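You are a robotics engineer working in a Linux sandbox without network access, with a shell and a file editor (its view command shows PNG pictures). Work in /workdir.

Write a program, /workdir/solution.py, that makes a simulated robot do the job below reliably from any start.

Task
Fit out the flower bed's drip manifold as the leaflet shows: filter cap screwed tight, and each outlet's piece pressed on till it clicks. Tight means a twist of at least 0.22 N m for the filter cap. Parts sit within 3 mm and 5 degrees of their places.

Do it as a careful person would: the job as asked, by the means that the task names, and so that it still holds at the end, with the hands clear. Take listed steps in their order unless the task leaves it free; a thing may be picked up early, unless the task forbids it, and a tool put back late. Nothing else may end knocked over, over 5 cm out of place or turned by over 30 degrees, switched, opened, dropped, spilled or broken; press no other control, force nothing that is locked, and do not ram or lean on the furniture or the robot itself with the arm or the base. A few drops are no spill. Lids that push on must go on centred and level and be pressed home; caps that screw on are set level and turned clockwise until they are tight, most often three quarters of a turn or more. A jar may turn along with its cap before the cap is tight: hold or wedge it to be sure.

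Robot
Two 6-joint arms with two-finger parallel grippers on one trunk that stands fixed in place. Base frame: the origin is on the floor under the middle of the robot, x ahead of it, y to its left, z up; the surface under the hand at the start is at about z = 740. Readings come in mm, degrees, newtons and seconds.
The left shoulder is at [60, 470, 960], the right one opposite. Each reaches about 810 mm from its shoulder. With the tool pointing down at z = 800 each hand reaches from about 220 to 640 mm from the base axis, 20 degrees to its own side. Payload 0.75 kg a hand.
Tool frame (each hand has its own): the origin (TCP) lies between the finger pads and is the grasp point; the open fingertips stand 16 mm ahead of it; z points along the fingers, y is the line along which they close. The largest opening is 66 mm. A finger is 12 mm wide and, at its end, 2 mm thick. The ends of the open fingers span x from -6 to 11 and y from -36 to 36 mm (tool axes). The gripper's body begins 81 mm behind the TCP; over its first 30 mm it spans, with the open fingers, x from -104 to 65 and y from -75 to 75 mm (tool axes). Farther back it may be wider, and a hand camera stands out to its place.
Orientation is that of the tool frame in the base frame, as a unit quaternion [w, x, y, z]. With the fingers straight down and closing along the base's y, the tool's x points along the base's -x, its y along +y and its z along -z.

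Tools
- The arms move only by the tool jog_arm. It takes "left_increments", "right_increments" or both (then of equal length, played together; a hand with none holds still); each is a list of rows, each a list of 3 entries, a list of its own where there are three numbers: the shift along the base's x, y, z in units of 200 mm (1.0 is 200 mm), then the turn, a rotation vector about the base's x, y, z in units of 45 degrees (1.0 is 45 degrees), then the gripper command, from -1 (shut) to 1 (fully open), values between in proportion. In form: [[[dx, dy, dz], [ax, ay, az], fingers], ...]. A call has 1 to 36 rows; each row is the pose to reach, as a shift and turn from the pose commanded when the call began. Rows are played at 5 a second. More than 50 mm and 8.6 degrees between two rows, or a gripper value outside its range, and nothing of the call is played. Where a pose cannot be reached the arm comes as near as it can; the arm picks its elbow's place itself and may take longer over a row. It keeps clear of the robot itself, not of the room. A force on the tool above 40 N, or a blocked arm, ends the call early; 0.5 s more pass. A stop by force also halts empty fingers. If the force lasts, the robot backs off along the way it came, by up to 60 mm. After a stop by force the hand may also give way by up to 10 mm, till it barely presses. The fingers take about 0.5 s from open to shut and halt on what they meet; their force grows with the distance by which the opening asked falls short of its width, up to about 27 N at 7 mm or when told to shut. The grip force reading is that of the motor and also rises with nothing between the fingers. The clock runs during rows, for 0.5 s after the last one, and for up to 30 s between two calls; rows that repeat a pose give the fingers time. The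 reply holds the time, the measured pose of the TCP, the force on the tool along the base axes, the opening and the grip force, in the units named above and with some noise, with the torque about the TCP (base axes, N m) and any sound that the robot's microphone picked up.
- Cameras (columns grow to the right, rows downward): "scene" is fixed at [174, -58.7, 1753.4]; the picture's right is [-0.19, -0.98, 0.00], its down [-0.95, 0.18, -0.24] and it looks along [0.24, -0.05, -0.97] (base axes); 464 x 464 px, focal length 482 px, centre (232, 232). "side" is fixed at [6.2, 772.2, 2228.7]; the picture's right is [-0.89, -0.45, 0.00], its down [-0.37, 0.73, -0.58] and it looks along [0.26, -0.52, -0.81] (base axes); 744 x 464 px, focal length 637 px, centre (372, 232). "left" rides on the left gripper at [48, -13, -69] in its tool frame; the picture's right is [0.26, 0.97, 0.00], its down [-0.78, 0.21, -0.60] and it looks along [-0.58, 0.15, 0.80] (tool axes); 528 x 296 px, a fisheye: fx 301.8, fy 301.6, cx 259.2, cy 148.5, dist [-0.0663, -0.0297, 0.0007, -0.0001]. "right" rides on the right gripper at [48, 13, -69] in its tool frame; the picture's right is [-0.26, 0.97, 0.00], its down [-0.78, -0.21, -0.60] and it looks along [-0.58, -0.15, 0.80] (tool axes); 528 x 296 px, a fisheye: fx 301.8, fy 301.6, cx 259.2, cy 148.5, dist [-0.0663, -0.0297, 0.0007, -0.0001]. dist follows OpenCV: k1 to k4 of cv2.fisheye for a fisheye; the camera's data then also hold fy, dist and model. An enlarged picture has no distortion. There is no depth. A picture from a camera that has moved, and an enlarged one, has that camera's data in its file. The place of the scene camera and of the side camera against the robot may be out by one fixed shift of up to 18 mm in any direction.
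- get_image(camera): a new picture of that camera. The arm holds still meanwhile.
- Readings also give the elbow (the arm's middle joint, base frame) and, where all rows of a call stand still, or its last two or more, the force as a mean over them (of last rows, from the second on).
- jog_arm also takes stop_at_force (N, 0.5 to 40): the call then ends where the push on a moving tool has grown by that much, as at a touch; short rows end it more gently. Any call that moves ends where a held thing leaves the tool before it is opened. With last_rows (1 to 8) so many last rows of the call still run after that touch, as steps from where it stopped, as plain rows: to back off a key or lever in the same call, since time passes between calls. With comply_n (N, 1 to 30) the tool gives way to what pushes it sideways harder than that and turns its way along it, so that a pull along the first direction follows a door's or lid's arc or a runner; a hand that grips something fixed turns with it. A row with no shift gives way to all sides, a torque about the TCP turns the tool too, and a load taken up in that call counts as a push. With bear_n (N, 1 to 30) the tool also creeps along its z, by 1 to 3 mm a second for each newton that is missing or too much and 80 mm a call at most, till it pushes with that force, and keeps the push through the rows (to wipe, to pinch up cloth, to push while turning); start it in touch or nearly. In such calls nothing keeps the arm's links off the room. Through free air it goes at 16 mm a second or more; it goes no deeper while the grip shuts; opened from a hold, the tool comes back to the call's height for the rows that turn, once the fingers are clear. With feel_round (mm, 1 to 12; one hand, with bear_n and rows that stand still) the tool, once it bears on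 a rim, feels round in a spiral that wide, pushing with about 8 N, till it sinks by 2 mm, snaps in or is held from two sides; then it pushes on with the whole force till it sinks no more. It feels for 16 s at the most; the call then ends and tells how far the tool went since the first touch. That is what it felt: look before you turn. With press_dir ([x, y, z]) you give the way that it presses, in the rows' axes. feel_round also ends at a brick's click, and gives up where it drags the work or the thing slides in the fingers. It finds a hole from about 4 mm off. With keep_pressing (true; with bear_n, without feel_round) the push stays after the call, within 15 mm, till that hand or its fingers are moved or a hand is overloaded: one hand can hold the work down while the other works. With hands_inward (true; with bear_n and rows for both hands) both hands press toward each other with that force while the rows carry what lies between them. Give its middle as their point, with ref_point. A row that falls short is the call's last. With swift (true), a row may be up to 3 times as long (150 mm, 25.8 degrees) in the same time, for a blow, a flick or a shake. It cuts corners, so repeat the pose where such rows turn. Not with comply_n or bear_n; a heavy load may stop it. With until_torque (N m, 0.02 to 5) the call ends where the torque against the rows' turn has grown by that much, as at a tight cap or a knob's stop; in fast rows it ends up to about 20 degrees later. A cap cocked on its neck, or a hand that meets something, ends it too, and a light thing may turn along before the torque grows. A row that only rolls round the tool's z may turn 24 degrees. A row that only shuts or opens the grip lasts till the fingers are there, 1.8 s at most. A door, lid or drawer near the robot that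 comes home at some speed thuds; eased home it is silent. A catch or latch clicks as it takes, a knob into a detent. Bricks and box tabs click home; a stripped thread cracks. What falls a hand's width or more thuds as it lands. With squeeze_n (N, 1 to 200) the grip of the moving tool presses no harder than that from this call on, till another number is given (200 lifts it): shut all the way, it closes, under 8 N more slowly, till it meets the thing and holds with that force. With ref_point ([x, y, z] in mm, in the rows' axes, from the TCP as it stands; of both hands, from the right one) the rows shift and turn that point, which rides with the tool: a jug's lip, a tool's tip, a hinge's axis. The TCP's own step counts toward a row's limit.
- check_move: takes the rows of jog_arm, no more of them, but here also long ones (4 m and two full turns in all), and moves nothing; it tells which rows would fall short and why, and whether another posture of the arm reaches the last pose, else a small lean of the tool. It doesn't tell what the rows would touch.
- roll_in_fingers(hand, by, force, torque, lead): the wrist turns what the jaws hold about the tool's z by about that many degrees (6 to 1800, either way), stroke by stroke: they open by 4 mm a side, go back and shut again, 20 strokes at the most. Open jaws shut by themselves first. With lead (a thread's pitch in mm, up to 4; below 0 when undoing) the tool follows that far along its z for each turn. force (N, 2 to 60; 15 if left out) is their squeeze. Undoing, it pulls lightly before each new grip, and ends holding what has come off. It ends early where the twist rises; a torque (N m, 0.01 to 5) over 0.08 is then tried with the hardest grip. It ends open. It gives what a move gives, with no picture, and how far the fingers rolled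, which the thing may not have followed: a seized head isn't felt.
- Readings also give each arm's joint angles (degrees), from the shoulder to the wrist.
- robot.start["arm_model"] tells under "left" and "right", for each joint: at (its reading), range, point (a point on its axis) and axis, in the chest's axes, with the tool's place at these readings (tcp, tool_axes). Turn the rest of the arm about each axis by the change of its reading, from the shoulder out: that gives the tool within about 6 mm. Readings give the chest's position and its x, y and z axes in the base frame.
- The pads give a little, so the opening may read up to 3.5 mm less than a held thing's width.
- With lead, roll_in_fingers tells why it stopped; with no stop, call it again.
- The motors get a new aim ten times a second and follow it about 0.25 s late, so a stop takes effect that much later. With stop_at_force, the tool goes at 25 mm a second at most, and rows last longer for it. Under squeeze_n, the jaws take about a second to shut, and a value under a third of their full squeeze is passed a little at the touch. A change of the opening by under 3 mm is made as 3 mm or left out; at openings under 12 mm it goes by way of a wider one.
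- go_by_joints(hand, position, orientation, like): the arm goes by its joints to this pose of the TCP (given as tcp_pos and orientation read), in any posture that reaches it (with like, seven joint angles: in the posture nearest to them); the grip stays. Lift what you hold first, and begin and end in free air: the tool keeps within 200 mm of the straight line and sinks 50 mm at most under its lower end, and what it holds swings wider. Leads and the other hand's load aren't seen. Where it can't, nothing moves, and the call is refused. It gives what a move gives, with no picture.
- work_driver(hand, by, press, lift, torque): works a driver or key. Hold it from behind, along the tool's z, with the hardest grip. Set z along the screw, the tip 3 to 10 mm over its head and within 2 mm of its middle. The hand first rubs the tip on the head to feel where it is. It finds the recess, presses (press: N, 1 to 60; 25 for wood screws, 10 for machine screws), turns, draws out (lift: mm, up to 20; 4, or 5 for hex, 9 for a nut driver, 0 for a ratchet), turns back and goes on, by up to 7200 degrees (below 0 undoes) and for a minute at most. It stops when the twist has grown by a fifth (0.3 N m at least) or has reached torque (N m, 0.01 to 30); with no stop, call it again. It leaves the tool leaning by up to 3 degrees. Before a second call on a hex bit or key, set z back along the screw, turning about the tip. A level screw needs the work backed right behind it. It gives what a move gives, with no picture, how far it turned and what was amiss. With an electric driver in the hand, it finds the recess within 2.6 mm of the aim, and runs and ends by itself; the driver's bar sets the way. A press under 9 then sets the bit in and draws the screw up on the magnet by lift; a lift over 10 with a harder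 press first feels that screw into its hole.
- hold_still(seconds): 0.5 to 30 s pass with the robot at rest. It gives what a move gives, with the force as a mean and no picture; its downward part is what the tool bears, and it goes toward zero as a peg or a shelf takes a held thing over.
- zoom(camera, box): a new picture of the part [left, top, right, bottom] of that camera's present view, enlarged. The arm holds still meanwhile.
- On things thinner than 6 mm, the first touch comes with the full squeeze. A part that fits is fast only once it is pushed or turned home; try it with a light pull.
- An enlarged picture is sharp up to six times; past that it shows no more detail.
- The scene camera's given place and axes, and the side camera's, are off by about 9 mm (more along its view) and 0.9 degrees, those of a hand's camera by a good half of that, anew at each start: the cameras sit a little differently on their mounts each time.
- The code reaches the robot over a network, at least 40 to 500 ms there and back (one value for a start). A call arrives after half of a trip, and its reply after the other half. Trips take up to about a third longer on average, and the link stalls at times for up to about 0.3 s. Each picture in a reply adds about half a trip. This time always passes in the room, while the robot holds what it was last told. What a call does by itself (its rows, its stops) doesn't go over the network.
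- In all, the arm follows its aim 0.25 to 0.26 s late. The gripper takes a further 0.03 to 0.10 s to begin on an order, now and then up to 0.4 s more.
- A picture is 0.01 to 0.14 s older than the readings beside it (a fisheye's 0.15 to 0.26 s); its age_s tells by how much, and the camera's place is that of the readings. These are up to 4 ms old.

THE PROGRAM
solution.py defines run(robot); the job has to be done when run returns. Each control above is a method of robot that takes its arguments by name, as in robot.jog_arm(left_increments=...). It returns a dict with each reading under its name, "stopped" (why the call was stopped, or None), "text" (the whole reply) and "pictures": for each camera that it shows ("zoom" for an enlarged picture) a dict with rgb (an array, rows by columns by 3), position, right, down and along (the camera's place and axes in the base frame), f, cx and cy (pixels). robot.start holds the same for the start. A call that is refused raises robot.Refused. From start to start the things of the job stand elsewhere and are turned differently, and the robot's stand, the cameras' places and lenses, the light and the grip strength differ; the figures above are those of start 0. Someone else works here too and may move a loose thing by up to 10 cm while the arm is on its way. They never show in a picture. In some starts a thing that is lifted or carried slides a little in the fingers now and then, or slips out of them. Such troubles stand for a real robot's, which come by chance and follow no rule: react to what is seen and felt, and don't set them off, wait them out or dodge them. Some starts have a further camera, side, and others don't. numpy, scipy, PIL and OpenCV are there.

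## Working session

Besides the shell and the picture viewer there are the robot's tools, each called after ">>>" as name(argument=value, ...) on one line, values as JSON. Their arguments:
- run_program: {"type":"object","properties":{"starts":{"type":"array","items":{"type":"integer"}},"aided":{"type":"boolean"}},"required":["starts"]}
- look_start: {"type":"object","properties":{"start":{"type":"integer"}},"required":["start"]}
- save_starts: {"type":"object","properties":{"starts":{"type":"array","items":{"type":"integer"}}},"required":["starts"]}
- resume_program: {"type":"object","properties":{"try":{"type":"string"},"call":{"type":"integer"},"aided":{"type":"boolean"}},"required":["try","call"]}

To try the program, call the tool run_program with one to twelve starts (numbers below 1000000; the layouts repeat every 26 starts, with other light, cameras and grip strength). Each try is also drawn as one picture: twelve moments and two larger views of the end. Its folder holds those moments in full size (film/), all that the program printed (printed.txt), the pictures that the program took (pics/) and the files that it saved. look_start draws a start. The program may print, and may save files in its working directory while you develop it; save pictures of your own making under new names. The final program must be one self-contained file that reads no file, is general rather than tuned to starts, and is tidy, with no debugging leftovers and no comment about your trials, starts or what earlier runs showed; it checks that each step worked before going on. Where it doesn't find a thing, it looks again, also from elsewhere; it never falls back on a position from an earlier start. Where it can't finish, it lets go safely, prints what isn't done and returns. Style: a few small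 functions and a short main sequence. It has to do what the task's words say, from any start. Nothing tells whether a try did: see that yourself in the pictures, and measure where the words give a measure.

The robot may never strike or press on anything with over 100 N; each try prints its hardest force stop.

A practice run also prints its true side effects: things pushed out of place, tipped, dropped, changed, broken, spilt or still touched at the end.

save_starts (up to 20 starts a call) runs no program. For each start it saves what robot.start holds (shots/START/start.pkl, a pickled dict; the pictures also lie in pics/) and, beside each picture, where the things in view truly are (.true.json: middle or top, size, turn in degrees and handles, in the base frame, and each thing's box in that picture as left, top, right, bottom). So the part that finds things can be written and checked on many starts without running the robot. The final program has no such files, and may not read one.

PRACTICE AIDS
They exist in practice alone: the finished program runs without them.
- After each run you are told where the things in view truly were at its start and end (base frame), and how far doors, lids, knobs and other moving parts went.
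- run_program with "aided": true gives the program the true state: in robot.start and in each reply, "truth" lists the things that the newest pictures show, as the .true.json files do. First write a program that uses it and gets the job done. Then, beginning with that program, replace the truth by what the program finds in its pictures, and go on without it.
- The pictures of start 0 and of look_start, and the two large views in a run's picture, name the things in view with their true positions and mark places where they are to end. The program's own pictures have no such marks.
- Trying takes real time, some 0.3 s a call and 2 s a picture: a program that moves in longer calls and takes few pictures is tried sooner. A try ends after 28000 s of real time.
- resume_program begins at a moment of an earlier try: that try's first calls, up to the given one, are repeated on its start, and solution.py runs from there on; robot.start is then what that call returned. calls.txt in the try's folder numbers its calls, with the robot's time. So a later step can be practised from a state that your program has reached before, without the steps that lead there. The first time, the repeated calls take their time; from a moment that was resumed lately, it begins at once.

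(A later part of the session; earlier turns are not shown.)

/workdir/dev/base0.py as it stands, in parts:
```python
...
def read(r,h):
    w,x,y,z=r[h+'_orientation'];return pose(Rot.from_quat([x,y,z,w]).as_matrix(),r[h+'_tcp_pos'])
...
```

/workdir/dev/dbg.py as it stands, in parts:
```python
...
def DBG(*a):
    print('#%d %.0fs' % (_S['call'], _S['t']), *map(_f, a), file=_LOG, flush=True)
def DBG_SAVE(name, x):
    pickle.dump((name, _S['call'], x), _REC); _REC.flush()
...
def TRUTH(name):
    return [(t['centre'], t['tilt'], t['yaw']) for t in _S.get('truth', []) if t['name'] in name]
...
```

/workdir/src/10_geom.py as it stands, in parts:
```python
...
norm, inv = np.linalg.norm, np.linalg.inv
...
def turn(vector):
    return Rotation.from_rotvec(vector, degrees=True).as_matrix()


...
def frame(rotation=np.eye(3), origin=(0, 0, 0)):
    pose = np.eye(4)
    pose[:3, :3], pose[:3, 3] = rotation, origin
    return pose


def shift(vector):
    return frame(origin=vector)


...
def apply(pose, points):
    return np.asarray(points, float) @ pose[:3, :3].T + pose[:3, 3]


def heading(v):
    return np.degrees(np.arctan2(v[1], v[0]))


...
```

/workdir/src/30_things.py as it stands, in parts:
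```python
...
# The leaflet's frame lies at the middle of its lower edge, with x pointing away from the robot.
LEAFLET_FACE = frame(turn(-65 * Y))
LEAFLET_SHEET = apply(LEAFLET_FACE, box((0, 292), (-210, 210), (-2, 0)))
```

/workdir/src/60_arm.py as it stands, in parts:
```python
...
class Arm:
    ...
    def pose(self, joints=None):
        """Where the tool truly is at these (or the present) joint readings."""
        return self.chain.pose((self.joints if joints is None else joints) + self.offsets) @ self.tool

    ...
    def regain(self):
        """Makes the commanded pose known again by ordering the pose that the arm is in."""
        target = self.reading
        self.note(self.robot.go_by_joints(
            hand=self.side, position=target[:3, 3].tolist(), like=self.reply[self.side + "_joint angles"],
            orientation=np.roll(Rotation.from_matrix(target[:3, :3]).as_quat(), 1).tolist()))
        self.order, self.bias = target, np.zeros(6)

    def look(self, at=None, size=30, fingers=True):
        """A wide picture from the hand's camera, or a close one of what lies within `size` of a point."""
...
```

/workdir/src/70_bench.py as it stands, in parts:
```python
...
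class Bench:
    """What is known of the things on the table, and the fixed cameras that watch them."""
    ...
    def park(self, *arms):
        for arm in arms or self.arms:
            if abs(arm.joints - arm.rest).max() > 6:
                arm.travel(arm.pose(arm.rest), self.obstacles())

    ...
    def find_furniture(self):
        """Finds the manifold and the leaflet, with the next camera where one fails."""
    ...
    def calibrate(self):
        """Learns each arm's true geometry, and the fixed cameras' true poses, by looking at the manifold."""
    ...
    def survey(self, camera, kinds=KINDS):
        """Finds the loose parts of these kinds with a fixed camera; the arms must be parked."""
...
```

```bash
cd /workdir && cat src/60_arm.py src/70_bench.py
```

```text
# ---------------------------------------------------------------- moving an arm
OPEN = 66.0
FRICTION = np.array([0.2, 1.0, 0.35, 0.35, 0.25, 0.3])
WIDE_BOX = [70, 0, 458, 170]


class Setback(Exception):
    """A step did not work as meant; it may be tried again."""


class Arm:
    """One arm. Its joints stick, so each order leads its goal by a learned bias and friction band."""

    def __init__(self, robot, side):
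        self.robot, self.side, self.lens = robot, side, robot.start["pictures"][side]
        self.chain = Chain(robot.start["arm_model"][side], robot.start["chest position"])
        self.offsets, self.tool = np.zeros(6), frame()
        self.bias, self.band, self.opening = np.zeros(6), FRICTION.copy(), OPEN
        self.note(robot.start)
        self.order, self.wood = self.reading, wood_colour(self.lens["rgb"])
        self.mount = inv(self.reading) @ View(self.lens, self.wood).pose
        self.rest = np.array([-50.0, -25, 122, 0, 83, 0])

    def note(self, reply):
        self.reply, self.width = reply, reply[self.side + "_width"]
        quaternion = np.roll(reply[self.side + "_orientation"], -1)
        self.reading = frame(Rotation.from_quat(quaternion).as_matrix(), reply[self.side + "_tcp_pos"])
        self.joints = self.chain.angles(self.reading)
        if np.isnan(self.joints).any():
            self.joints = np.delete(reply[self.side + "_joint angles"], 2)
        DBG_NOTE(self, reply)

    def pose(self, joints=None):
        """Where the tool truly is at these (or the present) joint readings."""
        return self.chain.pose((self.joints if joints is None else joints) + self.offsets) @ self.tool

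    def angles(self, pose):
        return self.chain.angles(pose @ inv(self.tool)) - self.offsets

    def leeway(self, joints):
        """Degrees left to the joint limits, a straight elbow or a straight wrist; below 0 if none."""
        low = np.maximum(self.chain.limits[0], [-100, -55, 24, -180, 6, -180])
        return np.nan_to_num(np.minimum(joints - low, self.chain.limits[1] - joints), nan=-99).min(-1)

    def play(self, orders, **options):
        """Sends joint orders as tool rows of allowed size. Returns the text of the replies."""
        poses = [self.order]
        for goal in self.chain.pose(np.array(orders)):
            start = poses[-1]
            way, twist = goal[:3, 3] - start[:3, 3], turn_of(goal[:3, :3] @ start[:3, :3].T)
            count = int(max(norm(way) / 48, norm(twist) / 8.3)) + 1
            poses += [frame(turn(twist * k) @ start[:3, :3], start[:3, 3] + way * k)
                      for k in np.arange(1, count + 1) / count]
        text = ""
        for first in range(1, len(poses), 36):
            batch = poses[first:first + 36]
            rows = [[((p[:3, 3] - self.order[:3, 3]) / 200).tolist(),
                     (turn_of(p[:3, :3] @ self.order[:3, :3].T) / 45).tolist(),
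                     float(2 * self.opening / OPEN - 1)] for p in batch]
            reply = self.robot.jog_arm(**{self.side + "_increments": rows}, **options)
            self.order = batch[-1]
            self.note(reply)
            text += reply["text"]
            if reply["stopped"]:
                raise Setback("the %s arm stopped: %s" % (self.side, reply["stopped"]))
        return text

    def follow(self, path):
        """Moves along joint goals and learns from how far the last one was missed."""
        steps = np.diff(np.vstack([self.joints, path]), axis=0)
        pull = np.clip(steps * len(path) / (0.2 * FRICTION), -1, 1)
        orders = path + self.bias + pull * self.band
        self.play([*orders, orders[-1]])
        miss = np.clip(path[-1] - self.joints, -1.5, 1.5)
        self.bias = np.clip(self.bias + 0.5 * miss, -2.5, 2.5)
        self.band = np.clip(self.band + 0.25 * miss * pull[-1], 0.3 * FRICTION, 2 * FRICTION)
        DBG_FOLLOW(self, path, pull, miss)

    def line(self, start, goal, step):
        way, twist = goal[:3, 3] - start[:3, 3], turn_of(goal[:3, :3] @ start[:3, :3].T)
        count = int(max(norm(way), 4 * norm(twist)) / step) + 1
        return self.angles(np.array([frame(turn(twist * k) @ start[:3, :3], start[:3, 3] + way * k)
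                                     for k in np.arange(1, count + 1) / count]))

    def glide(self, goal, step=12):
        """Moves the tool straight to a pose."""
        path = self.line(self.pose(), goal, step)
        if self.leeway(path).min() < -4:
            raise Setback("the %s arm cannot reach" % self.side)
        self.follow(path)

    def settle(self, goal, within=0.7, point=np.zeros(3)):
        """Glides to a pose and corrects until the given point of the tool is there."""
        for _ in range(8):
            self.glide(goal, 6)
            if norm((apply(self.pose(), point) - apply(goal, point)) * (1, 1, 0.6)) < within:
                break

    def grip(self, opening, **options):
        self.opening = min(opening, OPEN)
        self.play([self.joints + self.bias] * 5, **options)

    def regain(self):
        """Makes the commanded pose known again by ordering the pose that the arm is in."""
        target = self.reading
        self.note(self.robot.go_by_joints(
            hand=self.side, position=target[:3, 3].tolist(), like=self.reply[self.side + "_joint angles"],
            orientation=np.roll(Rotation.from_matrix(target[:3, :3]).as_quat(), 1).tolist()))
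        self.order, self.bias = target, np.zeros(6)

    def look(self, at=None, size=30, fingers=True):
        """A wide picture from the hand's camera, or a close one of what lies within `size` of a point."""
        camera, window = self.pose() @ self.mount, WIDE_BOX
        if at is not None:
            x, y, z = apply(inv(camera), at)
            flat = (np.array([[x, y]]) + [[-size], [size]]) / max(z, 30)
            angle = np.arctan(norm(flat, axis=1, keepdims=True))
            angle *= np.polyval([*self.lens["dist"][::-1], 1], angle ** 2)
            low, high = unit(flat) * angle * self.lens["f"] + (self.lens["cx"], self.lens["cy"])
            limit = np.array(self.lens["rgb"].shape[1::-1])
            low = np.clip(low, 0, limit - 20)
            window = [int(v) for v in (*low, *np.clip(high, low + 20, limit))]
        view = View(self.robot.zoom(camera=self.side, box=window)["pictures"]["zoom"], self.wood, camera)
        for finger in both_fingers(FINGER_TIP, self.width) + both_fingers(
                np.vstack([FINGER_TIP[1::2], FINGER_ROOT]), self.width) if fingers else []:
            view.cover(apply(self.pose(), finger))
        return view

    def find_camera(self):
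        """Finds where the camera truly sits on the hand, from the outline of the open fingers."""
        left, right = (block("dark", tip, 0.5) for tip in both_fingers(FINGER_TIP, self.width))
        tips = Shape(np.vstack([left.edges, right.edges]))
        tips.edges = tips.edges[tips.edges[:, 2] > -15.5]
        view, best = self.look(apply(self.pose(), 8 * Z), 70, fingers=False), Fit(self.pose())
        for depth in (0, -7, 7):
            guess = shift(view.pose[:3, 2] * depth) @ self.pose()
            best = max(best, fit(view, tips, guess, (3.5, 3.5, 6, 0.3, 0.3, 0.3), view.pose), key=lambda f: f.count)
        DBG("mount", self.side, best.share, (inv(best.pose) @ view.pose)[:3, 3])
        if best.share > 0.6:
            self.mount = inv(best.pose) @ view.pose
        return best.share > 0.6

    def route(self, goal, obstacles, load):
        """The lowest joint path to a pose that rises, crosses clear of everything and comes down."""
        start, options = self.pose(), []
        points = np.vstack([HAND_POINTS, *both_fingers(FINGER_POINTS, self.width), *load])
        for detour, height in product((0, 1), (0, 800, 840, 880, 930, 990)):
            ends = []
            for pose in (start, goal):
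                rise = max(height - pose[2, 3], 0)
                inward = unit((self.chain.shoulder - pose[:3, 3]) * (1, 1, 0))
                ends.append(shift(rise * (Z + 0.3 * inward)) @ pose)
            up, down = self.line(start, ends[0], 25), self.line(goal, ends[1], 25)[::-1]
            stops = [up[-1], *[np.r_[q[0], -15, 108, 0, 87, 0] for q in (up[-1], down[0])] * detour, down[0]]
            if np.isnan(np.vstack([up, down, self.angles(goal)])).any() or self.leeway(np.vstack([up, down])).min() < -3:
                continue
            across = [np.linspace(a, b, int(norm((b - a) * (1.6, 1.3, 1, 0.8, 1, 0.8)) / 6) + 2)[1:-1]
                      for a, b in zip(stops, stops[1:])]
            path = np.vstack([self.joints, up, *across, down, self.angles(goal)])
            poses = self.pose(path)
            clear = room(poses, points, obstacles)
            need = np.minimum(*(clear[i] - 4 + 0.2 * norm(poses[:, :3, 3] - poses[i, :3, 3], axis=1) for i in (0, -1)))
            spare = (clear - np.minimum(need, 25)).min()
            path = path[1:][norm(np.diff(path, axis=0), axis=1) > 1e-6]
            if spare >= 0:
                return path
            options.append((spare, clear.min() > min(clear[0], clear[-1], 8) - 2, path))
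        options = [option for option in options if option[1]]
        if not options:
            raise Setback("no clear way for the %s arm" % self.side)
        return max(options, key=lambda option: option[0])[2]

    def travel(self, goal, obstacles, load=()):
        path = self.route(goal, obstacles, load)
        if len(path):
            self.follow(path)


# ---------------------------------------------------------------- finding the things
@dataclass(eq=False)
class Part:
    kind: Kind
    pose: np.ndarray

    @property
    def middle(self):
        return apply(self.pose, Z * self.kind.length / 2)

    def obstacle(self):
        return Obstacle(self.pose @ shift(Z * self.kind.length / 2), (self.kind.radius, self.kind.length / 2))


def resting(kind, place, tilt, yaw=0, floor=TABLE):
    """The pose of a part that stands (tilt 0 or 180) or lies (90) with its middle over a place."""
    height = (kind.radius + kind.width / 2) / 2 if tilt == 90 else kind.length / 2
    slope = np.degrees((kind.radius - kind.width / 2) / kind.length) * (tilt == 90)
    rotation = turn(yaw * Z) @ turn((tilt - slope) * Y)
    return frame(rotation, (place[0], place[1], floor + height)) @ shift(-Z * kind.length / 2)


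def best_match(view, patches, yaws):
    """The pose on the table at which flat patches (map, plane, x range, y range) match their maps best."""
    best, cell, count = (-np.inf, None), 3.0, 400
    lens = np.array([[view.focal, 0, view.centre[0]], [0, view.focal, view.centre[1]], [0, 0, 1]])
    for yaw in yaws:
        corner = frame(turn(yaw * Z), (520, 0, TABLE)) @ shift(-(X + Y) * cell * count / 2)
        score = 0
        for image, height, xs, ys in patches:
            plane = inv(view.pose) @ corner @ shift((np.mean(xs), np.mean(ys), height))
            flat = cv2.warpPerspective(image, lens @ plane[:3, [0, 1, 3]] * (cell, cell, 1), (count, count),
                                       flags=cv2.INTER_LINEAR | cv2.WARP_INVERSE_MAP, borderValue=0.3)
            score = score + cv2.blur(flat, (int(np.ptp(xs) / cell) | 1, int(np.ptp(ys) / cell) | 1)) / len(patches)
        row, column = np.unravel_index(score.argmax(), score.shape)
        best = max(best, (score.max(), corner @ shift((column * cell, row * cell, 0))), key=lambda b: b[0])
    return best


def tone_map(view, tone):
    return view.tones[TONES.index(tone)]


def find_manifold(view):
    dark = tone_map(view, "dark")
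    pale = tone_map(view, "grey") * (1 - dark)
    patches = [(dark, 45, (-80, 145), (-9, 9)), (dark, 60, (-126, -90), (-18, 18)),
               (pale, 22, (-70, 160), (34, 52)), (pale, 22, (-70, 160), (-52, -34)),
               (tone_map(view, "label") / 2, 22, (-68, 148), (-52, -34)), (tone_map(view, "brass"), 45, (-160, -138), (-6, 6)),
               *[(view.timber, 10, (-150, 150), (side * 64, side * 76)) for side in (-1, 1)],
               *[(view.timber / 2, 10, (side * 174, side * 186), (-50, 50)) for side in (-1, 1)]]
    score, pose = best_match(view, patches, range(0, 360, 4))
    return fit(view, MANIFOLD, pose, (6, 5, 8, 0.3, 0.3, 1.5))


def find_leaflet(view):
    paper = tone_map(view, "white")
    patches = [(paper, 6, (2, 10), ys) for ys in ((-208, -190), (-190, 0), (0, 190), (190, 208))]
    patches += [(view.timber, 0, (-12, -3), ys) for ys in ((-210, 0), (0, 210))]
    patches += [(view.timber, 6, (2, 10), (side * 214, side * 232)) for side in (-1, 1)]
    patches += [(paper, 100, (20, 70), (-190, 190))]
    score, pose = best_match(view, patches, range(-50, 51, 2))
    return fit(view, block("white", LEAFLET_SHEET, 5), pose, (5, 6, 5, 0.3, 0.7, 1.5))


def blobs(view, tone, height, least, most):
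    """Middles (on a level plane) of the free patches of a tone with an area (mm2) in this range."""
    mask = (tone_map(view, tone) > 0.5) & (view.free > 0)
    _, _, stats, middles = cv2.connectedComponentsWithStats(mask.astype(np.uint8))
    places = view.ground(middles[1:], height)
    areas = stats[1:, 4] * (apply(inv(view.pose), places)[:, 2] / view.focal) ** 2
    return [place for place, area in zip(places, areas) if least < area < most]


def recognise(view, kinds, near, floor=TABLE):
    """The part, of these like-coloured kinds, whose outline best explains the colour near a place."""
    pixels = np.argwhere((tone_map(view, kinds[0].tone) > 0.5) & (view.free > 0))[:, ::-1]
    pixels = pixels[norm(view.ground(pixels, near[2]) - near, axis=1) < max(max(k.length, 2 * k.radius) for k in kinds)]
    if len(pixels) < 20:
        return None
    centres = [view.project(near), np.percentile(pixels, (2, 98), axis=0).mean(0)]
    centres = centres[:1 + (norm(np.subtract(*view.ground(centres, near[2]))) > 3)]
    found = []
    for kind, centre in product(kinds, centres):
        lies = [(90, yaw) for yaw in range(0, 180 if kind is SCREEN else 360, 30)] * (kind is not RING)
        for tilt, yaw in [(0, 0)] + [(180, 0)] * (kind not in (RING, SCREEN)) + lies:
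            middle = view.ground(centre, Part(kind, resting(kind, near, tilt, 0, floor)).middle[2])
            result = fit(view, kind.shape, resting(kind, middle, tilt, yaw, floor),
                         (2.5, 2.5, 1, 0, 0, 10 * (tilt == 90)), shift(middle))
            found.append((result.share, Part(kind, result.pose)))
    found.sort(key=lambda f: -f[0])
    DBG("recognise", near, [(round(s, 2), p.kind.name, p.pose[:3, 2].round(1)) for s, p in found[:1]])
    return found[0][1] if found[0][0] > 0.55 else None


class Bench:
    """What is known of the things on the table, and the fixed cameras that watch them."""

    def __init__(self, robot):
        self.robot, self.arms = robot, [Arm(robot, "left"), Arm(robot, "right")]
        fixed = {name: p for name, p in robot.start["pictures"].items() if name in ("scene", "side")}
        self.woods = {name: wood_colour(picture["rgb"]) for name, picture in fixed.items()}
        self.cameras = {name: View(fixed[name], self.woods[name]) for name in sorted(fixed)}
        self.manifold = self.leaflet = None
        self.loose, self.fitted = [], []

    def obstacles(self, but=None):
        m = self.manifold
        fixed = [] if m is None else [
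            Obstacle(m @ shift(11 * Z), (165, 55, 11)), Obstacle(m @ shift((-8, 0, 39)), (160, 13, 15)),
            Obstacle(m @ shift((FILTER_X, 0, 41)), (24, 19)), Obstacle(m @ shift((FILTER_X, 0, 71)), (17, 11)),
            *[Obstacle(m @ shift((x, 0, 60)), (7, 9)) for x in OUTLET_X],
            Obstacle(self.leaflet @ LEAFLET_FACE @ shift((146, 0, -40)), (156, 218, 46))]
        return fixed + [part.obstacle() for part in self.loose if part is not but] + [
            Part(part.kind, m @ part.pose).obstacle() for part in self.fitted]

    def park(self, *arms):
        for arm in arms or self.arms:
            if abs(arm.joints - arm.rest).max() > 6:
                arm.travel(arm.pose(arm.rest), self.obstacles())

    def look(self, camera, at=None, size=50):
        """A picture from a fixed camera: all of it, or enlarged to what lies within `size` of a point."""
        whole = self.cameras[camera]
        if at is None:
            return View(self.robot.get_image(camera=camera)["pictures"][camera], self.woods[camera], whole.pose)
        half = size * whole.focal / apply(inv(whole.pose), at)[2]
        middle = np.clip(whole.project(at), half, whole.size - half)
        window = [int(v) for v in (*np.maximum(middle - half, 0), *np.minimum(middle + half, whole.size))]
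        return View(self.robot.zoom(camera=camera, box=window)["pictures"]["zoom"], self.woods[camera], whole.pose)

    def find_furniture(self):
        """Finds the manifold and the leaflet, with the next camera where one fails."""
        manifold = leaflet = Fit(None)
        for camera in 2 * list(self.cameras):
            view = self.look(camera)
            if manifold.share < 0.5:
                rough = find_manifold(view).pose
                manifold = fit(self.look(camera, rough[:3, 3] + 30 * Z, 190), MANIFOLD, rough, (3, 3, 8, 0.5, 0.5, 1))
            if leaflet.share < 0.35:
                leaflet = find_leaflet(view)
            DBG("furniture", camera, manifold.share, manifold.pose[:3, 3], heading(manifold.pose[:3, 0]), leaflet.share, leaflet.pose[:3, 3], heading(leaflet.pose[:3, 0]))
            if manifold.share >= 0.5 and leaflet.share >= 0.35:
                self.manifold, self.leaflet = (
                    frame(turn(heading(f.pose[:3, 0]) * Z), (*f.pose[:2, 3], TABLE)) for f in (manifold, leaflet))
                return
        raise Setback("the manifold or its leaflet is not to be seen")

    def viewpoints(self, arm, count):
        """Safe poses, as unlike as may be, from which the hand's camera faces the manifold."""
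        poses = []
        for far, x, aside, tilt in product((130, 230), (0, -80, 80), (0, -35, 35, -70, 70), (0, -25, 25)):
            target = apply(self.manifold, (x, 0, 50))
            rotation = turn((heading(target - arm.chain.shoulder) + aside) * Z) @ turn((180 - tilt) * Y)
            poses.append(frame(rotation, target + rotation @ (0.42, 0, -0.9) * far))
        poses = np.array(poses)
        poses = poses[(arm.leeway(arm.angles(poses)) > 8) & (poses[:, 2, 3] > TABLE + 125)
                      & (hand_room(poses, OPEN, self.obstacles()) > 45)]
        joints, chosen = arm.angles(poses) * (2, 2, 1, 0.7, 0.7, 0.4), [0]
        while len(chosen) < min(count, len(poses)):
            chosen.append(norm(joints[:, None] - joints[chosen], axis=2).min(1).argmax())
        return poses[chosen]

    def adjust(self, sightings, rough):
        """Solves for the joint offsets, the tool errors and the manifold's pose that explain the sightings."""
        doubt = np.r_[np.tile([0.5, 0.4, 0.6, 2, 1.5, 4, 1, 0.7, 1, 0.4, 0.4, 0.4], 2), 20, 20, 1]

        def misses(values):
            x = values * doubt
            self.manifold = rough @ frame(turn(x[26] * Z), (x[24], x[25], 0))
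            for arm, own in zip(self.arms, (x[:12], x[12:24])):
                arm.offsets, arm.tool = own[:6], frame(turn(own[9:]), own[6:9])
            errors = [inv(self.manifold) @ arm.pose(joints) @ seen for arm, joints, seen in sightings]
            errors = np.array([np.r_[e[:3, 3] / 0.7, turn_of(e[:3, :3]) / 0.2] for e in errors]).ravel()
            return np.r_[errors / (1 + (errors / 3) ** 2) ** 0.25, values]

        return misses(least_squares(misses, np.zeros(27)).x)

    def calibrate(self):
        """Learns each arm's true geometry, and the fixed cameras' true poses, by looking at the manifold."""
        sightings, rough = [], self.manifold
        for arm in self.arms:
            seen, mounted = 0, False
            for pose in self.viewpoints(arm, 10):
                arm.travel(pose, self.obstacles())
                mounted = mounted or arm.find_camera()
                view, pivot = arm.look(), shift(arm.pose()[:3, 3])
                result = fit(view, MANIFOLD, self.manifold, (6, 6, 4, 1.5, 1.5, 1.5) if seen else (14, 14, 8, 3, 3, 4), pivot)
                result = fit(view, MANIFOLD, result.pose, (3, 3, 3, 1, 1, 1), pivot)
                DBG("sighting", arm.side, result.share, result.count, arm.joints)
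                if mounted and result.share > 0.55 and result.count > 150:
                    sightings.append((arm, arm.joints, inv(arm.pose()) @ result.pose))
                    misses = self.adjust(sightings, rough)
                    seen += 1
                if seen == 6:
                    break
            self.park(arm)
            if seen < 3:
                raise Setback("the %s hand's camera does not make out the manifold" % arm.side)
        DBG("calibrated", self.manifold[:3, 3], heading(self.manifold[:3, 0]), [a.offsets for a in self.arms], [a.tool[:3, 3] for a in self.arms], misses[:-27].reshape(-1, 6).std(0))
        DBG_SAVE("sightings", [(a.side, q, s) for a, q, s in sightings])
        for camera, whole in self.cameras.items():
            result = fit(self.look(camera, self.manifold[:3, 3] + 30 * Z, 210), MANIFOLD, self.manifold,
                         (8, 8, 12, 0.6, 0.6, 0.6), whole.pose)
            DBG("camera", camera, result.share)
            if result.share > 0.5:
                whole.pose = self.manifold @ inv(result.pose) @ whole.pose

    def survey(self, camera, kinds=KINDS):
        """Finds the loose parts of these kinds with a fixed camera; the arms must be parked."""
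        view, found = self.look(camera), []
        view.cover(apply(self.leaflet, LEAFLET_SHEET), 2)
        for tone in dict.fromkeys(kind.tone for kind in sorted(kinds, key=lambda k: k.tone in ("grey", "white"))):
            alike = [kind for kind in KINDS if kind.tone == tone]
            if tone in ("grey", "white"):
                view.cover(apply(self.manifold, SLAB), 2)
            least, most = {"grey": (700, 4500), "white": (100, 750)}.get(tone, (50, 1800))
            for place in blobs(view, tone, TABLE + 20, least, most):
                known = any(p.kind.tone == tone and norm(view.ground(view.project(p.middle), place[2]) - place) < p.kind.length / 2 + 8 for p in found)
                if 170 < place[0] < 860 and abs(place[1]) < 760 and not known:
                    found += filter(None, [recognise(self.look(camera, place, 60), alike, place)])
        return found
```

```bash
cd /workdir && cat build.py dev/dbg.py dev/off.py mont.py
```

```text
import sys,glob,re
arg=sys.argv[1] if len(sys.argv)>1 else ''
s=''.join(open(f).read() for f in sorted(glob.glob('/workdir/src/*.py')))
if arg=='final':
    s=''.join(l for l in s.splitlines(True) if not l.strip().startswith('DBG'))
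else:
    if arg: s+='\n\n'+open(arg).read()
    s+=open('/workdir/dev/dbg.py').read()
compile(s,'solution.py','exec')
open('/workdir/solution.py','w').write(s)


import pickle, time, os
np.set_printoptions(precision=2, suppress=True, linewidth=250, legacy='1.25')
_LOG = open('log.txt', 'w'); _REC = open('rec.pkl', 'wb'); _S = {'t': 0, 'call': 0, 'fit': None}
def _f(x):
    return '%.2f' % x if isinstance(x, (float, np.floating)) else str(x).replace('array', '')
def DBG(*a):
    print('#%d %.0fs' % (_S['call'], _S['t']), *map(_f, a), file=_LOG, flush=True)
def DBG_SAVE(name, x):
    pickle.dump((name, _S['call'], x), _REC); _REC.flush()
def DBG_FIT(view, shape, guess, res, terms, support, ch):
    res.dbg = (view, terms[3], support, ch, guess)
def DBG_IMG(name, *results):
    results = [r for r in results if hasattr(r, 'dbg')]
    if not results: return
    view = results[0].dbg[0]; im = np.clip(view.rgb * 1.2, 0, 255).astype(np.uint8)
    for r in results:
        for q, s in zip(np.round(r.dbg[1]).astype(int), r.dbg[2]): im[q[1], q[0]] = (0, 255, 255) if s > .4 else (255, 0, 255)
    cv2.imwrite('d%04d_%s.jpg' % (_S['call'], name.replace(' ', '_')), im[..., ::-1], [cv2.IMWRITE_JPEG_QUALITY, 92, cv2.IMWRITE_JPEG_SAMPLING_FACTOR, cv2.IMWRITE_JPEG_SAMPLING_FACTOR_444])
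    DBG_SAVE('img', (name, view.pose, [(r.dbg[4], r.pose, r.share) for r in results], np.packbits(view.free)))
def DBG_NOTE(arm, r):
    _S['t'] = r['time']; h = arm.side
    DBG_SAVE('note', (h, r['time'], getattr(arm, 'order', None), arm.reading, r.get(h + '_mean force', r[h + '_wrist_force']), r[h + '_moment'], arm.width, r['stopped']))
    extra = [l for l in r['text'].split('\n') if not l.startswith(('time', 'left_', 'right_', 'chest', 'left joints allow', 'right joints allow'))]
    if extra: DBG('TEXT', h, extra)
def DBG_FOLLOW(arm, path, pull, miss):
    DBG('   mv', arm.side[0], len(path), arm.pose(path[-1])[:3, 3].round(1), 'err', (arm.pose()[:3, 3] - arm.pose(path[-1])[:3, 3]).round(1), 'miss', miss, 'pull', pull[-1].round(1), 'bias', arm.bias, 'band', arm.band)
class _Counted:
    def __init__(s, robot): s._r = robot; s.start = robot.start; s.Refused = robot.Refused
    def __getattr__(s, k):
        def call(**kw):
            _S['call'] += 1
            r = getattr(s._r, k)(**kw)
            if r.get('truth'): _S['truth'] = r['truth']; DBG_SAVE('truth', r['truth'])
            return r
        return call
def TRUTH(name):
    return [(t['centre'], t['tilt'], t['yaw']) for t in _S.get('truth', []) if t['name'] in name]
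_run = run
def run(robot):
    t = time.time()
    try: _run(_Counted(robot))
    finally: DBG('real', time.time() - t, 'cpu', time.process_time())
import sys,glob,pickle,time;sys.path[:0]=['/workdir/dev','/workdir']
from cam import *
from mont import mont
LAST={}
def DBG_FIT(view,shape,guess,res,terms,support,ch): LAST.update(terms=terms,support=support,change=ch)
def DBG(*a): pass
def DBG_IMG(*a): pass
DBG_NOTE=DBG_FOLLOW=DBG_SAVE=DBG_IMG
for f in sorted(glob.glob('/workdir/src/*.py')): exec(compile(open(f).read(),f,'exec'))
def draw(view,shape,pose,im=None,col=(0,255,0),s=1):
    if im is None: im=cv2.resize(np.clip(view.rgb*1.25,0,255).astype(np.uint8),None,fx=s,fy=s,interpolation=cv2.INTER_CUBIC)
    p,_,_=shape.outline(apply(inv(pose),view.pose[:3,3]));u=view.project(apply(pose,p));u=u[view.shows(u)]
    for q in np.round((u+.5)*s-.5).astype(int): im[q[1],q[0]]=col
    return im
def bundle(make,dims,items,free,iters=6,prior=3.):
    """items: list of [view,pose,spread,pivot]; refines dims and poses together"""
    for it in range(iters):
        sh=make(dims);n=len(free);H=np.eye(n)/prior**2;g=np.zeros(n);shares=[]
        ds=[]
        for k in free:
            for e in (.003,-.003):
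                s2=make({**dims,k:dims[k]+e})
                if s2.edges.shape==sh.edges.shape: ds.append((s2.edges[:,:3]-sh.edges[:,:3])/e);break
        from scipy.spatial import cKDTree
        tree=cKDTree(sh.edges[:,:3]);back=[]
        for item in items:
            view,pose,spread,pivot=item;spread=np.array(spread,float)
            st,off,mv,pix,tones=edge_terms(view,sh,pose,pivot,spread,1.0)
            p,out,_=sh.outline(apply(inv(pose),view.pose[:3,3]));seen=view.shows(view.project(apply(pose,p)));p=p[seen];out=out[seen];idx=tree.query(p)[1]
            P=apply(pose,p);O=out@pose[:3,:3].T
            t=unit(view.project(P+.1*np.cross(O,unit(P-view.pose[:3,3])))-pix);nn=t[:,::-1]*[1,-1]
            sc=abs(((view.project(P+.01*O)-pix)*nn).sum(1))*100
            D=np.stack([(d[idx]*out).sum(1)*sc for d in ds],1)
            wd=np.maximum(1.2,sc*2.0*0.6**it)[:,None]
            near=st*np.exp(-.5*(off/wd)**2);peak=st**2*(abs(off-off[near.argmax(1)][:,None])<1.6)+1e-9;found=(peak*off).sum(1)/peak.sum(1)
            w=near.max(1)/(1+(found/wd[:,0])**2);shares.append(near.max(1).mean())
            A=inv(mv.T*w@mv+np.eye(6));B=mv.T*w@D;a=mv.T@(w*found)
            H+=D.T*w@D-B.T@A@B;g+=D.T@(w*found)-B.T@A@a;back.append((A,B,a,spread))
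        x=np.linalg.solve(H,g)
        for k,v in zip(free,x): dims[k]+=v
        for item,(A,B,a,spread) in zip(items,back): item[1]=nudged(item[3],A@(a-B@x)*spread)@item[1]
    print({k:round(float(v),2) for k,v in dims.items()},np.array(shares))
def defish(p,f=300,n=528,cy=330):
    u,v=np.meshgrid((np.arange(n)+.5-264)/f,(np.arange(n)+.5-cy)/f);r=np.hypot(u,v);t=np.arctan(r);k=p['dist'];td=t*(1+k[0]*t**2+k[1]*t**4+k[2]*t**6+k[3]*t**8)
    im=cv2.remap(p['rgb'],(p['cx']-.5+p['f']*td*u/r).astype(np.float32),(p['cy']-.5+p['fy']*td*v/r).astype(np.float32),cv2.INTER_CUBIC,borderMode=cv2.BORDER_REPLICATE)
    return {**p,'rgb':im,'f':f,'cx':264,'cy':cy}
def readp(r,h):
    w,x,y,z=r[h+'_orientation'];return frame(Rotation.from_quat([x,y,z,w]).as_matrix(),r[h+'_tcp_pos'])
def truth(s):
    th={}
    for f in sorted(glob.glob(f'/workdir/shots/{s%26}/pics/*.true.json')):
        for t in json.load(open(f))['things']: th[(t['name'],tuple(t['centre']))]=t
    return list(th.values())
def truthM(s):
    t=[t for t in truth(s) if t['name']=='drip manifold'][0];return frame(turn(t['yaw']*Z),(*t['centre'][:2],740))
import sys
from PIL import Image, ImageDraw
def mont(files,out,cols=3,scale=1.0):
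    ims=[Image.open(f).convert('RGB') if isinstance(f,str) else Image.fromarray(f) for f in files]
    ims=[i.resize((int(i.width*scale),int(i.height*scale)),Image.LANCZOS) for i in ims]
    w=max(i.width for i in ims);h=max(i.height for i in ims)
    rows=(len(ims)+cols-1)//cols
    m=Image.new('RGB',(w*cols,h*rows))
    d=ImageDraw.Draw(m)
    for k,i in enumerate(ims):
        m.paste(i,(w*(k%cols),h*(k//cols)))
        if isinstance(files[k],str): d.text((w*(k%cols)+2,h*(k//cols)+2),files[k].split('/')[-1][:-4],fill=(255,255,0))
    m.save(out)
if __name__=='__main__':
    mont(sys.argv[4:],sys.argv[1],int(sys.argv[2]),float(sys.argv[3]))
```

```bash
cd /workdir && python3 - <<'E'
import re
s=open('src/30_things.py').read()
s=s.replace("frame(turn(-65 * Y))","frame(turn(-62 * Y))").replace("box((0, 292), (-210, 210), (-2, 0))","box((0, 282), (-211, 211), (-2, 0))")
open('src/30_things.py','w').write(s)
s=open('src/70_bench.py').read()
s=s.replace("shift((146, 0, -40)), (156, 218, 46)","shift((141, 0, -40)), (151, 219, 46)")
open('src/70_bench.py','w').write(s)
E
cat dev/cam.py; cat shots/0/pics/000_scene.true.json | head -c 2500; ls runs/*/ | head -50; ls v
```

```text
import numpy as np, cv2, json
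from PIL import Image
def loadpic(f):
    f=f[:-4] if f.endswith('.png') else f
    p=json.load(open(f+'.json'));p={k:(np.array(v) if isinstance(v,list) else v) for k,v in p.items()};p['rgb']=np.array(Image.open(f+'.png').convert('RGB'));return p
exec(open('/workdir/src/10_geom.py').read())
np.set_printoptions(precision=2,suppress=True,linewidth=200)
def campose(p):
    return frame(Rotation.from_matrix(np.c_[p['right'],p['down'],p['along']]).as_matrix(),p['position'])
def proj(p,P,T=None):
    c=apply(inv(campose(p) if T is None else T),P)
    return np.stack([p['cx']+p['f']*c[...,0]/c[...,2],p['cy']+p['f']*c[...,1]/c[...,2]],-1)
def rect(p,T,ax,ay,off,xr,yr,s=5,C=None,gain=1.6):
    xs=np.arange(xr[0],xr[1],1/s);ys=np.arange(yr[0],yr[1],1/s)
    P=xs[None,:,None]*ax+ys[:,None,None]*ay+off
    uv=(proj(p,apply(T,P),C)-0.5).astype(np.float32)
    im=np.clip(cv2.remap(p['rgb'],uv[...,0],uv[...,1],cv2.INTER_CUBIC).astype(float)*gain,0,255).astype(np.uint8)
    o=im.copy()
    for x in range(int(np.ceil(xr[0]/10))*10,xr[1],10):
        cv2.line(o,(int((x-xr[0])*s),0),(int((x-xr[0])*s),9999),(0,255,255),1)
    for y in range(int(np.ceil(yr[0]/10))*10,yr[1],10):
        cv2.line(o,(0,int((y-yr[0])*s)),(9999,int((y-yr[0])*s)),(0,255,255),1)
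    im=cv2.addWeighted(im,.75,o,.25,0)
    for x in range(int(np.ceil(xr[0]/10))*10,xr[1],10 if s>3.5 else 20): cv2.putText(im,str(x),(int((x-xr[0])*s)-8,10),0,.35,(255,255,255))
    for y in range(int(np.ceil(yr[0]/10))*10,yr[1],10): cv2.putText(im,str(y),(0,int((y-yr[0])*s)+4),0,.35,(255,255,255))
    return im
{"time_s": 0.0, "things": [{"name": "drip manifold", "centre": [477.0, -85.0, 781.0], "size": [330.0, 110.0, 82.0], "yaw": -91.0, "tilt": 0, "foot_top_z": [740.0, 822.0], "box": [141, 173, 293, 240]}, {"name": "filter screen", "centre": [520.0, 199.0, 771.0], "size": [22.0, 22.0, 62.0], "yaw": -153.0, "tilt": 0, "foot_top_z": [740.0, 802.0], "box": [63, 205, 82, 223]}, {"name": "sealing ring", "centre": [356.0, 95.0, 744.0], "size": [48.0, 48.0, 8.0], "yaw": -132.0, "tilt": 0, "foot_top_z": [740.0, 748.0], "box": [125, 271, 149, 295]}, {"name": "filter cap", "centre": [634.0, 241.0, 762.0], "size": [47.0, 47.0, 45.0], "yaw": 153.0, "tilt": 0, "foot_top_z": [740.0, 785.0], "box": [34, 156, 62, 183]}, {"name": "dripper", "centre": [590.0, -142.0, 751.0], "size": [22.0, 22.0, 30.0], "yaw": -32.0, "tilt": 90, "foot_top_z": [740.0, 762.0], "box": [221, 149, 233, 163]}, {"name": "sprayer", "centre": [629.0, -363.0, 750.0], "size": [22.0, 22.0, 47.0], "yaw": 129.0, "tilt": 87, "foot_top_z": [736.0, 764.0], "box": [310, 112, 331, 133]}, {"name": "dripper", "centre": [432.0, -330.0, 751.0], "size": [22.0, 22.0, 30.0], "yaw": -115.0, "tilt": 90, "foot_top_z": [740.0, 762.0], "box": [321, 203, 337, 214]}, {"name": "bubbler", "centre": [414.0, -424.0, 752.0], "size": [25.0, 25.0, 34.0], "yaw": 164.0, "tilt": 90, "foot_top_z": [740.0, 765.0], "box": [367, 199, 380, 217]}, {"name": "dripper", "centre": [544.0, -320.0, 751.0], "size": [22.0, 22.0, 30.0], "yaw": -118.0, "tilt":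 90, "foot_top_z": [740.0, 762.0], "box": [304, 156, 319, 167]}, {"name": "stopper", "centre": [584.0, -429.0, 749.0], "size": [18.0, 18.0, 18.0], "yaw": -140.0, "tilt": 0, "foot_top_z": [740.0, 758.0], "box": [350, 131, 359, 142]}]}runs/003_start5/:
calls.txt
film
film.png
pics
printed.txt
solution.py

runs/004_start5/:
calls.txt
film
film.png
log.txt
pics
printed.txt
solution.py

runs/005_start5/:
calls.txt
film
film.png
log.txt
pics
printed.txt
solution.py

runs/006_start5/:
calls.txt
film
film.png
log.txt
pics
poses.pkl
printed.txt
rec.pkl
solution.py

runs/007_start13/:
calls.txt
film
film.png
pics
printed.txt
rec.pkl
solution.py

runs/007_start5/:
calls.txt
film
film.png
a.png
b.png
m0.png
m1.png
m2.png
```

View /workdir/start0/pics/000_side.png

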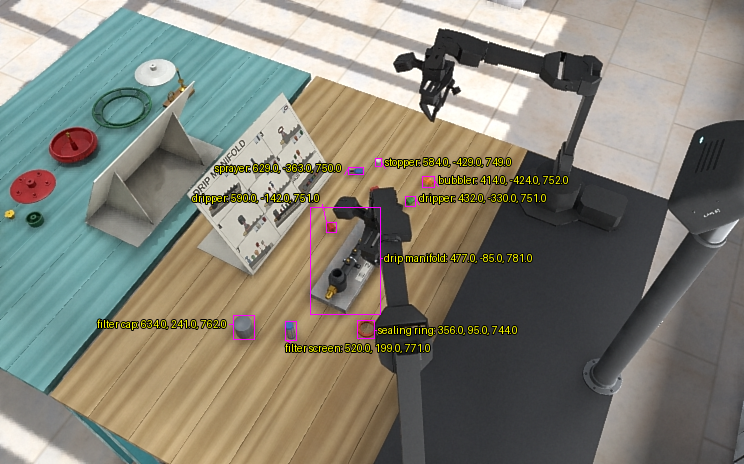

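```bash
cd /workdir && cat > dev/m_cal.py <<'E'
def run(robot):
    bench = Bench(robot)
    for arm in bench.arms:
        r0 = arm.reading
        arm.regain()
        DBG("regain", (arm.reading - r0)[:3, 3])
    bench.park()
    bench.find_furniture()
    v = bench.look("scene", apply(bench.leaflet @ LEAFLET_FACE, (141, 0, 0)), 230)
    DBG_SAVE("leaflet", bench.leaflet)
    if "side" in bench.cameras:
        v = bench.look("side", apply(bench.leaflet @ LEAFLET_FACE, (141, 0, 0)), 230)
    bench.calibrate()
    print("manifold", bench.manifold[:3, 3], heading(bench.manifold[:3, 0]))
    for cam in bench.cameras:
        for p in bench.survey(cam):
            t = min(TRUTH(p.kind.name) or [([0,0,0],0,0)], key=lambda t: norm(t[0] - p.middle))
            DBG("PART", cam, p.kind.name, p.middle, p.middle - t[0], np.degrees(np.arccos(p.pose[2, 2])), heading(p.pose[:3, 2]), t[1:])
E
python3 build.py dev/m_cal.py
```

```text
(no output)
```

>>> run_program(starts=[0,6], aided=true)

```text
start 0: the program ran to its end; ended at 141 s after 71 calls; force stops 0; side effects: none; picture: runs/008_start0/film.png
truly, at the start (base frame, mm): drip manifold middle [477.0, -85.0, 781.0], turned -91.0 degrees; filter screen middle [520.0, 199.0, 771.0], turned -153.0 degrees; sealing ring middle [356.0, 95.0, 744.0], turned -132.0 degrees; filter cap middle [634.0, 241.0, 762.0], turned 153.0 degrees; dripper middle [590.0, -142.0, 751.0], turned -32.0 degrees; sprayer middle [629.0, -363.0, 750.0], turned 129.0 degrees; dripper middle [432.0, -330.0, 751.0], turned -115.0 degrees; bubbler middle [414.0, -424.0, 752.0], turned 164.0 degrees; dripper middle [544.0, -320.0, 751.0], turned -118.0 degrees; stopper middle [584.0, -429.0, 749.0], turned -140.0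 degrees
truly, at the end (base frame, mm): drip manifold middle [477.0, -85.0, 781.0], turned -91.0 degrees; filter screen middle [520.0, 199.0, 771.0], turned -153.0 degrees; sealing ring middle [356.0, 95.0, 744.0], turned -132.0 degrees; filter cap middle [634.0, 241.0, 762.0], turned 153.0 degrees; dripper middle [590.0, -142.0, 751.0], turned -32.0 degrees; sprayer middle [629.0, -363.0, 750.0], turned 129.0 degrees; dripper middle [432.0, -330.0, 751.0], turned -115.0 degrees; bubbler middle [414.0, -424.0, 752.0], turned 164.0 degrees; dripper middle [544.0, -320.0, 751.0], turned -118.0 degrees; stopper middle [584.0, -429.0, 749.0], turned -140.0 degrees
manifold [474.3 -86.9 740. ] -91.77382560859924

start 6: the program ran to its end; ended at 117 s after 62 calls; force stops 0; side effects: none; picture: runs/008_start6/film.png
truly, at the start (base frame, mm): drip manifold middle [498.0, 13.0, 781.0], turned 141.0 degrees; filter screen middle [387.0, 260.0, 771.0], turned 118.0 degrees; sealing ring middle [593.0, 218.0, 744.0], turned -44.0 degrees; filter cap middle [484.0, 264.0, 762.0], turned 52.0 degrees; dripper middle [507.0, -272.0, 751.0], turned 17.0 degrees; sprayer middle [586.0, -360.0, 750.0], turned -139.0 degrees; dripper middle [527.0, -353.0, 751.0], turned 176.0 degrees; bubbler middle [323.0, -355.0, 752.0], turned -36.0 degrees; dripper middle [574.0, -178.0, 751.0], turned 163.0 degrees; stopper middle [634.0, -189.0, 749.0], turned -164.0 degrees
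truly, at the end (base frame, mm): drip manifold middle [498.0, 13.0, 781.0], turned 141.0 degrees; filter screen middle [387.0, 260.0, 771.0], turned 118.0 degrees; sealing ring middle [593.0, 218.0, 744.0], turned -44.0 degrees; filter cap middle [484.0, 264.0, 762.0], turned 52.0 degrees; dripper middle [507.0, -272.0, 751.0], turned 17.0 degrees; sprayer middle [586.0, -360.0, 750.0], turned -139.0 degrees; dripper middle [527.0, -353.0, 751.0], turned 176.0 degrees; bubbler middle [323.0, -355.0, 752.0], turned -36.0 degrees; dripper middle [574.0, -178.0, 751.0], turned 163.0 degrees; stopper middle [634.0, -189.0, 749.0], turned -164.0 degrees
manifold [495.75   9.65 740.  ] 140.67309683745987
```

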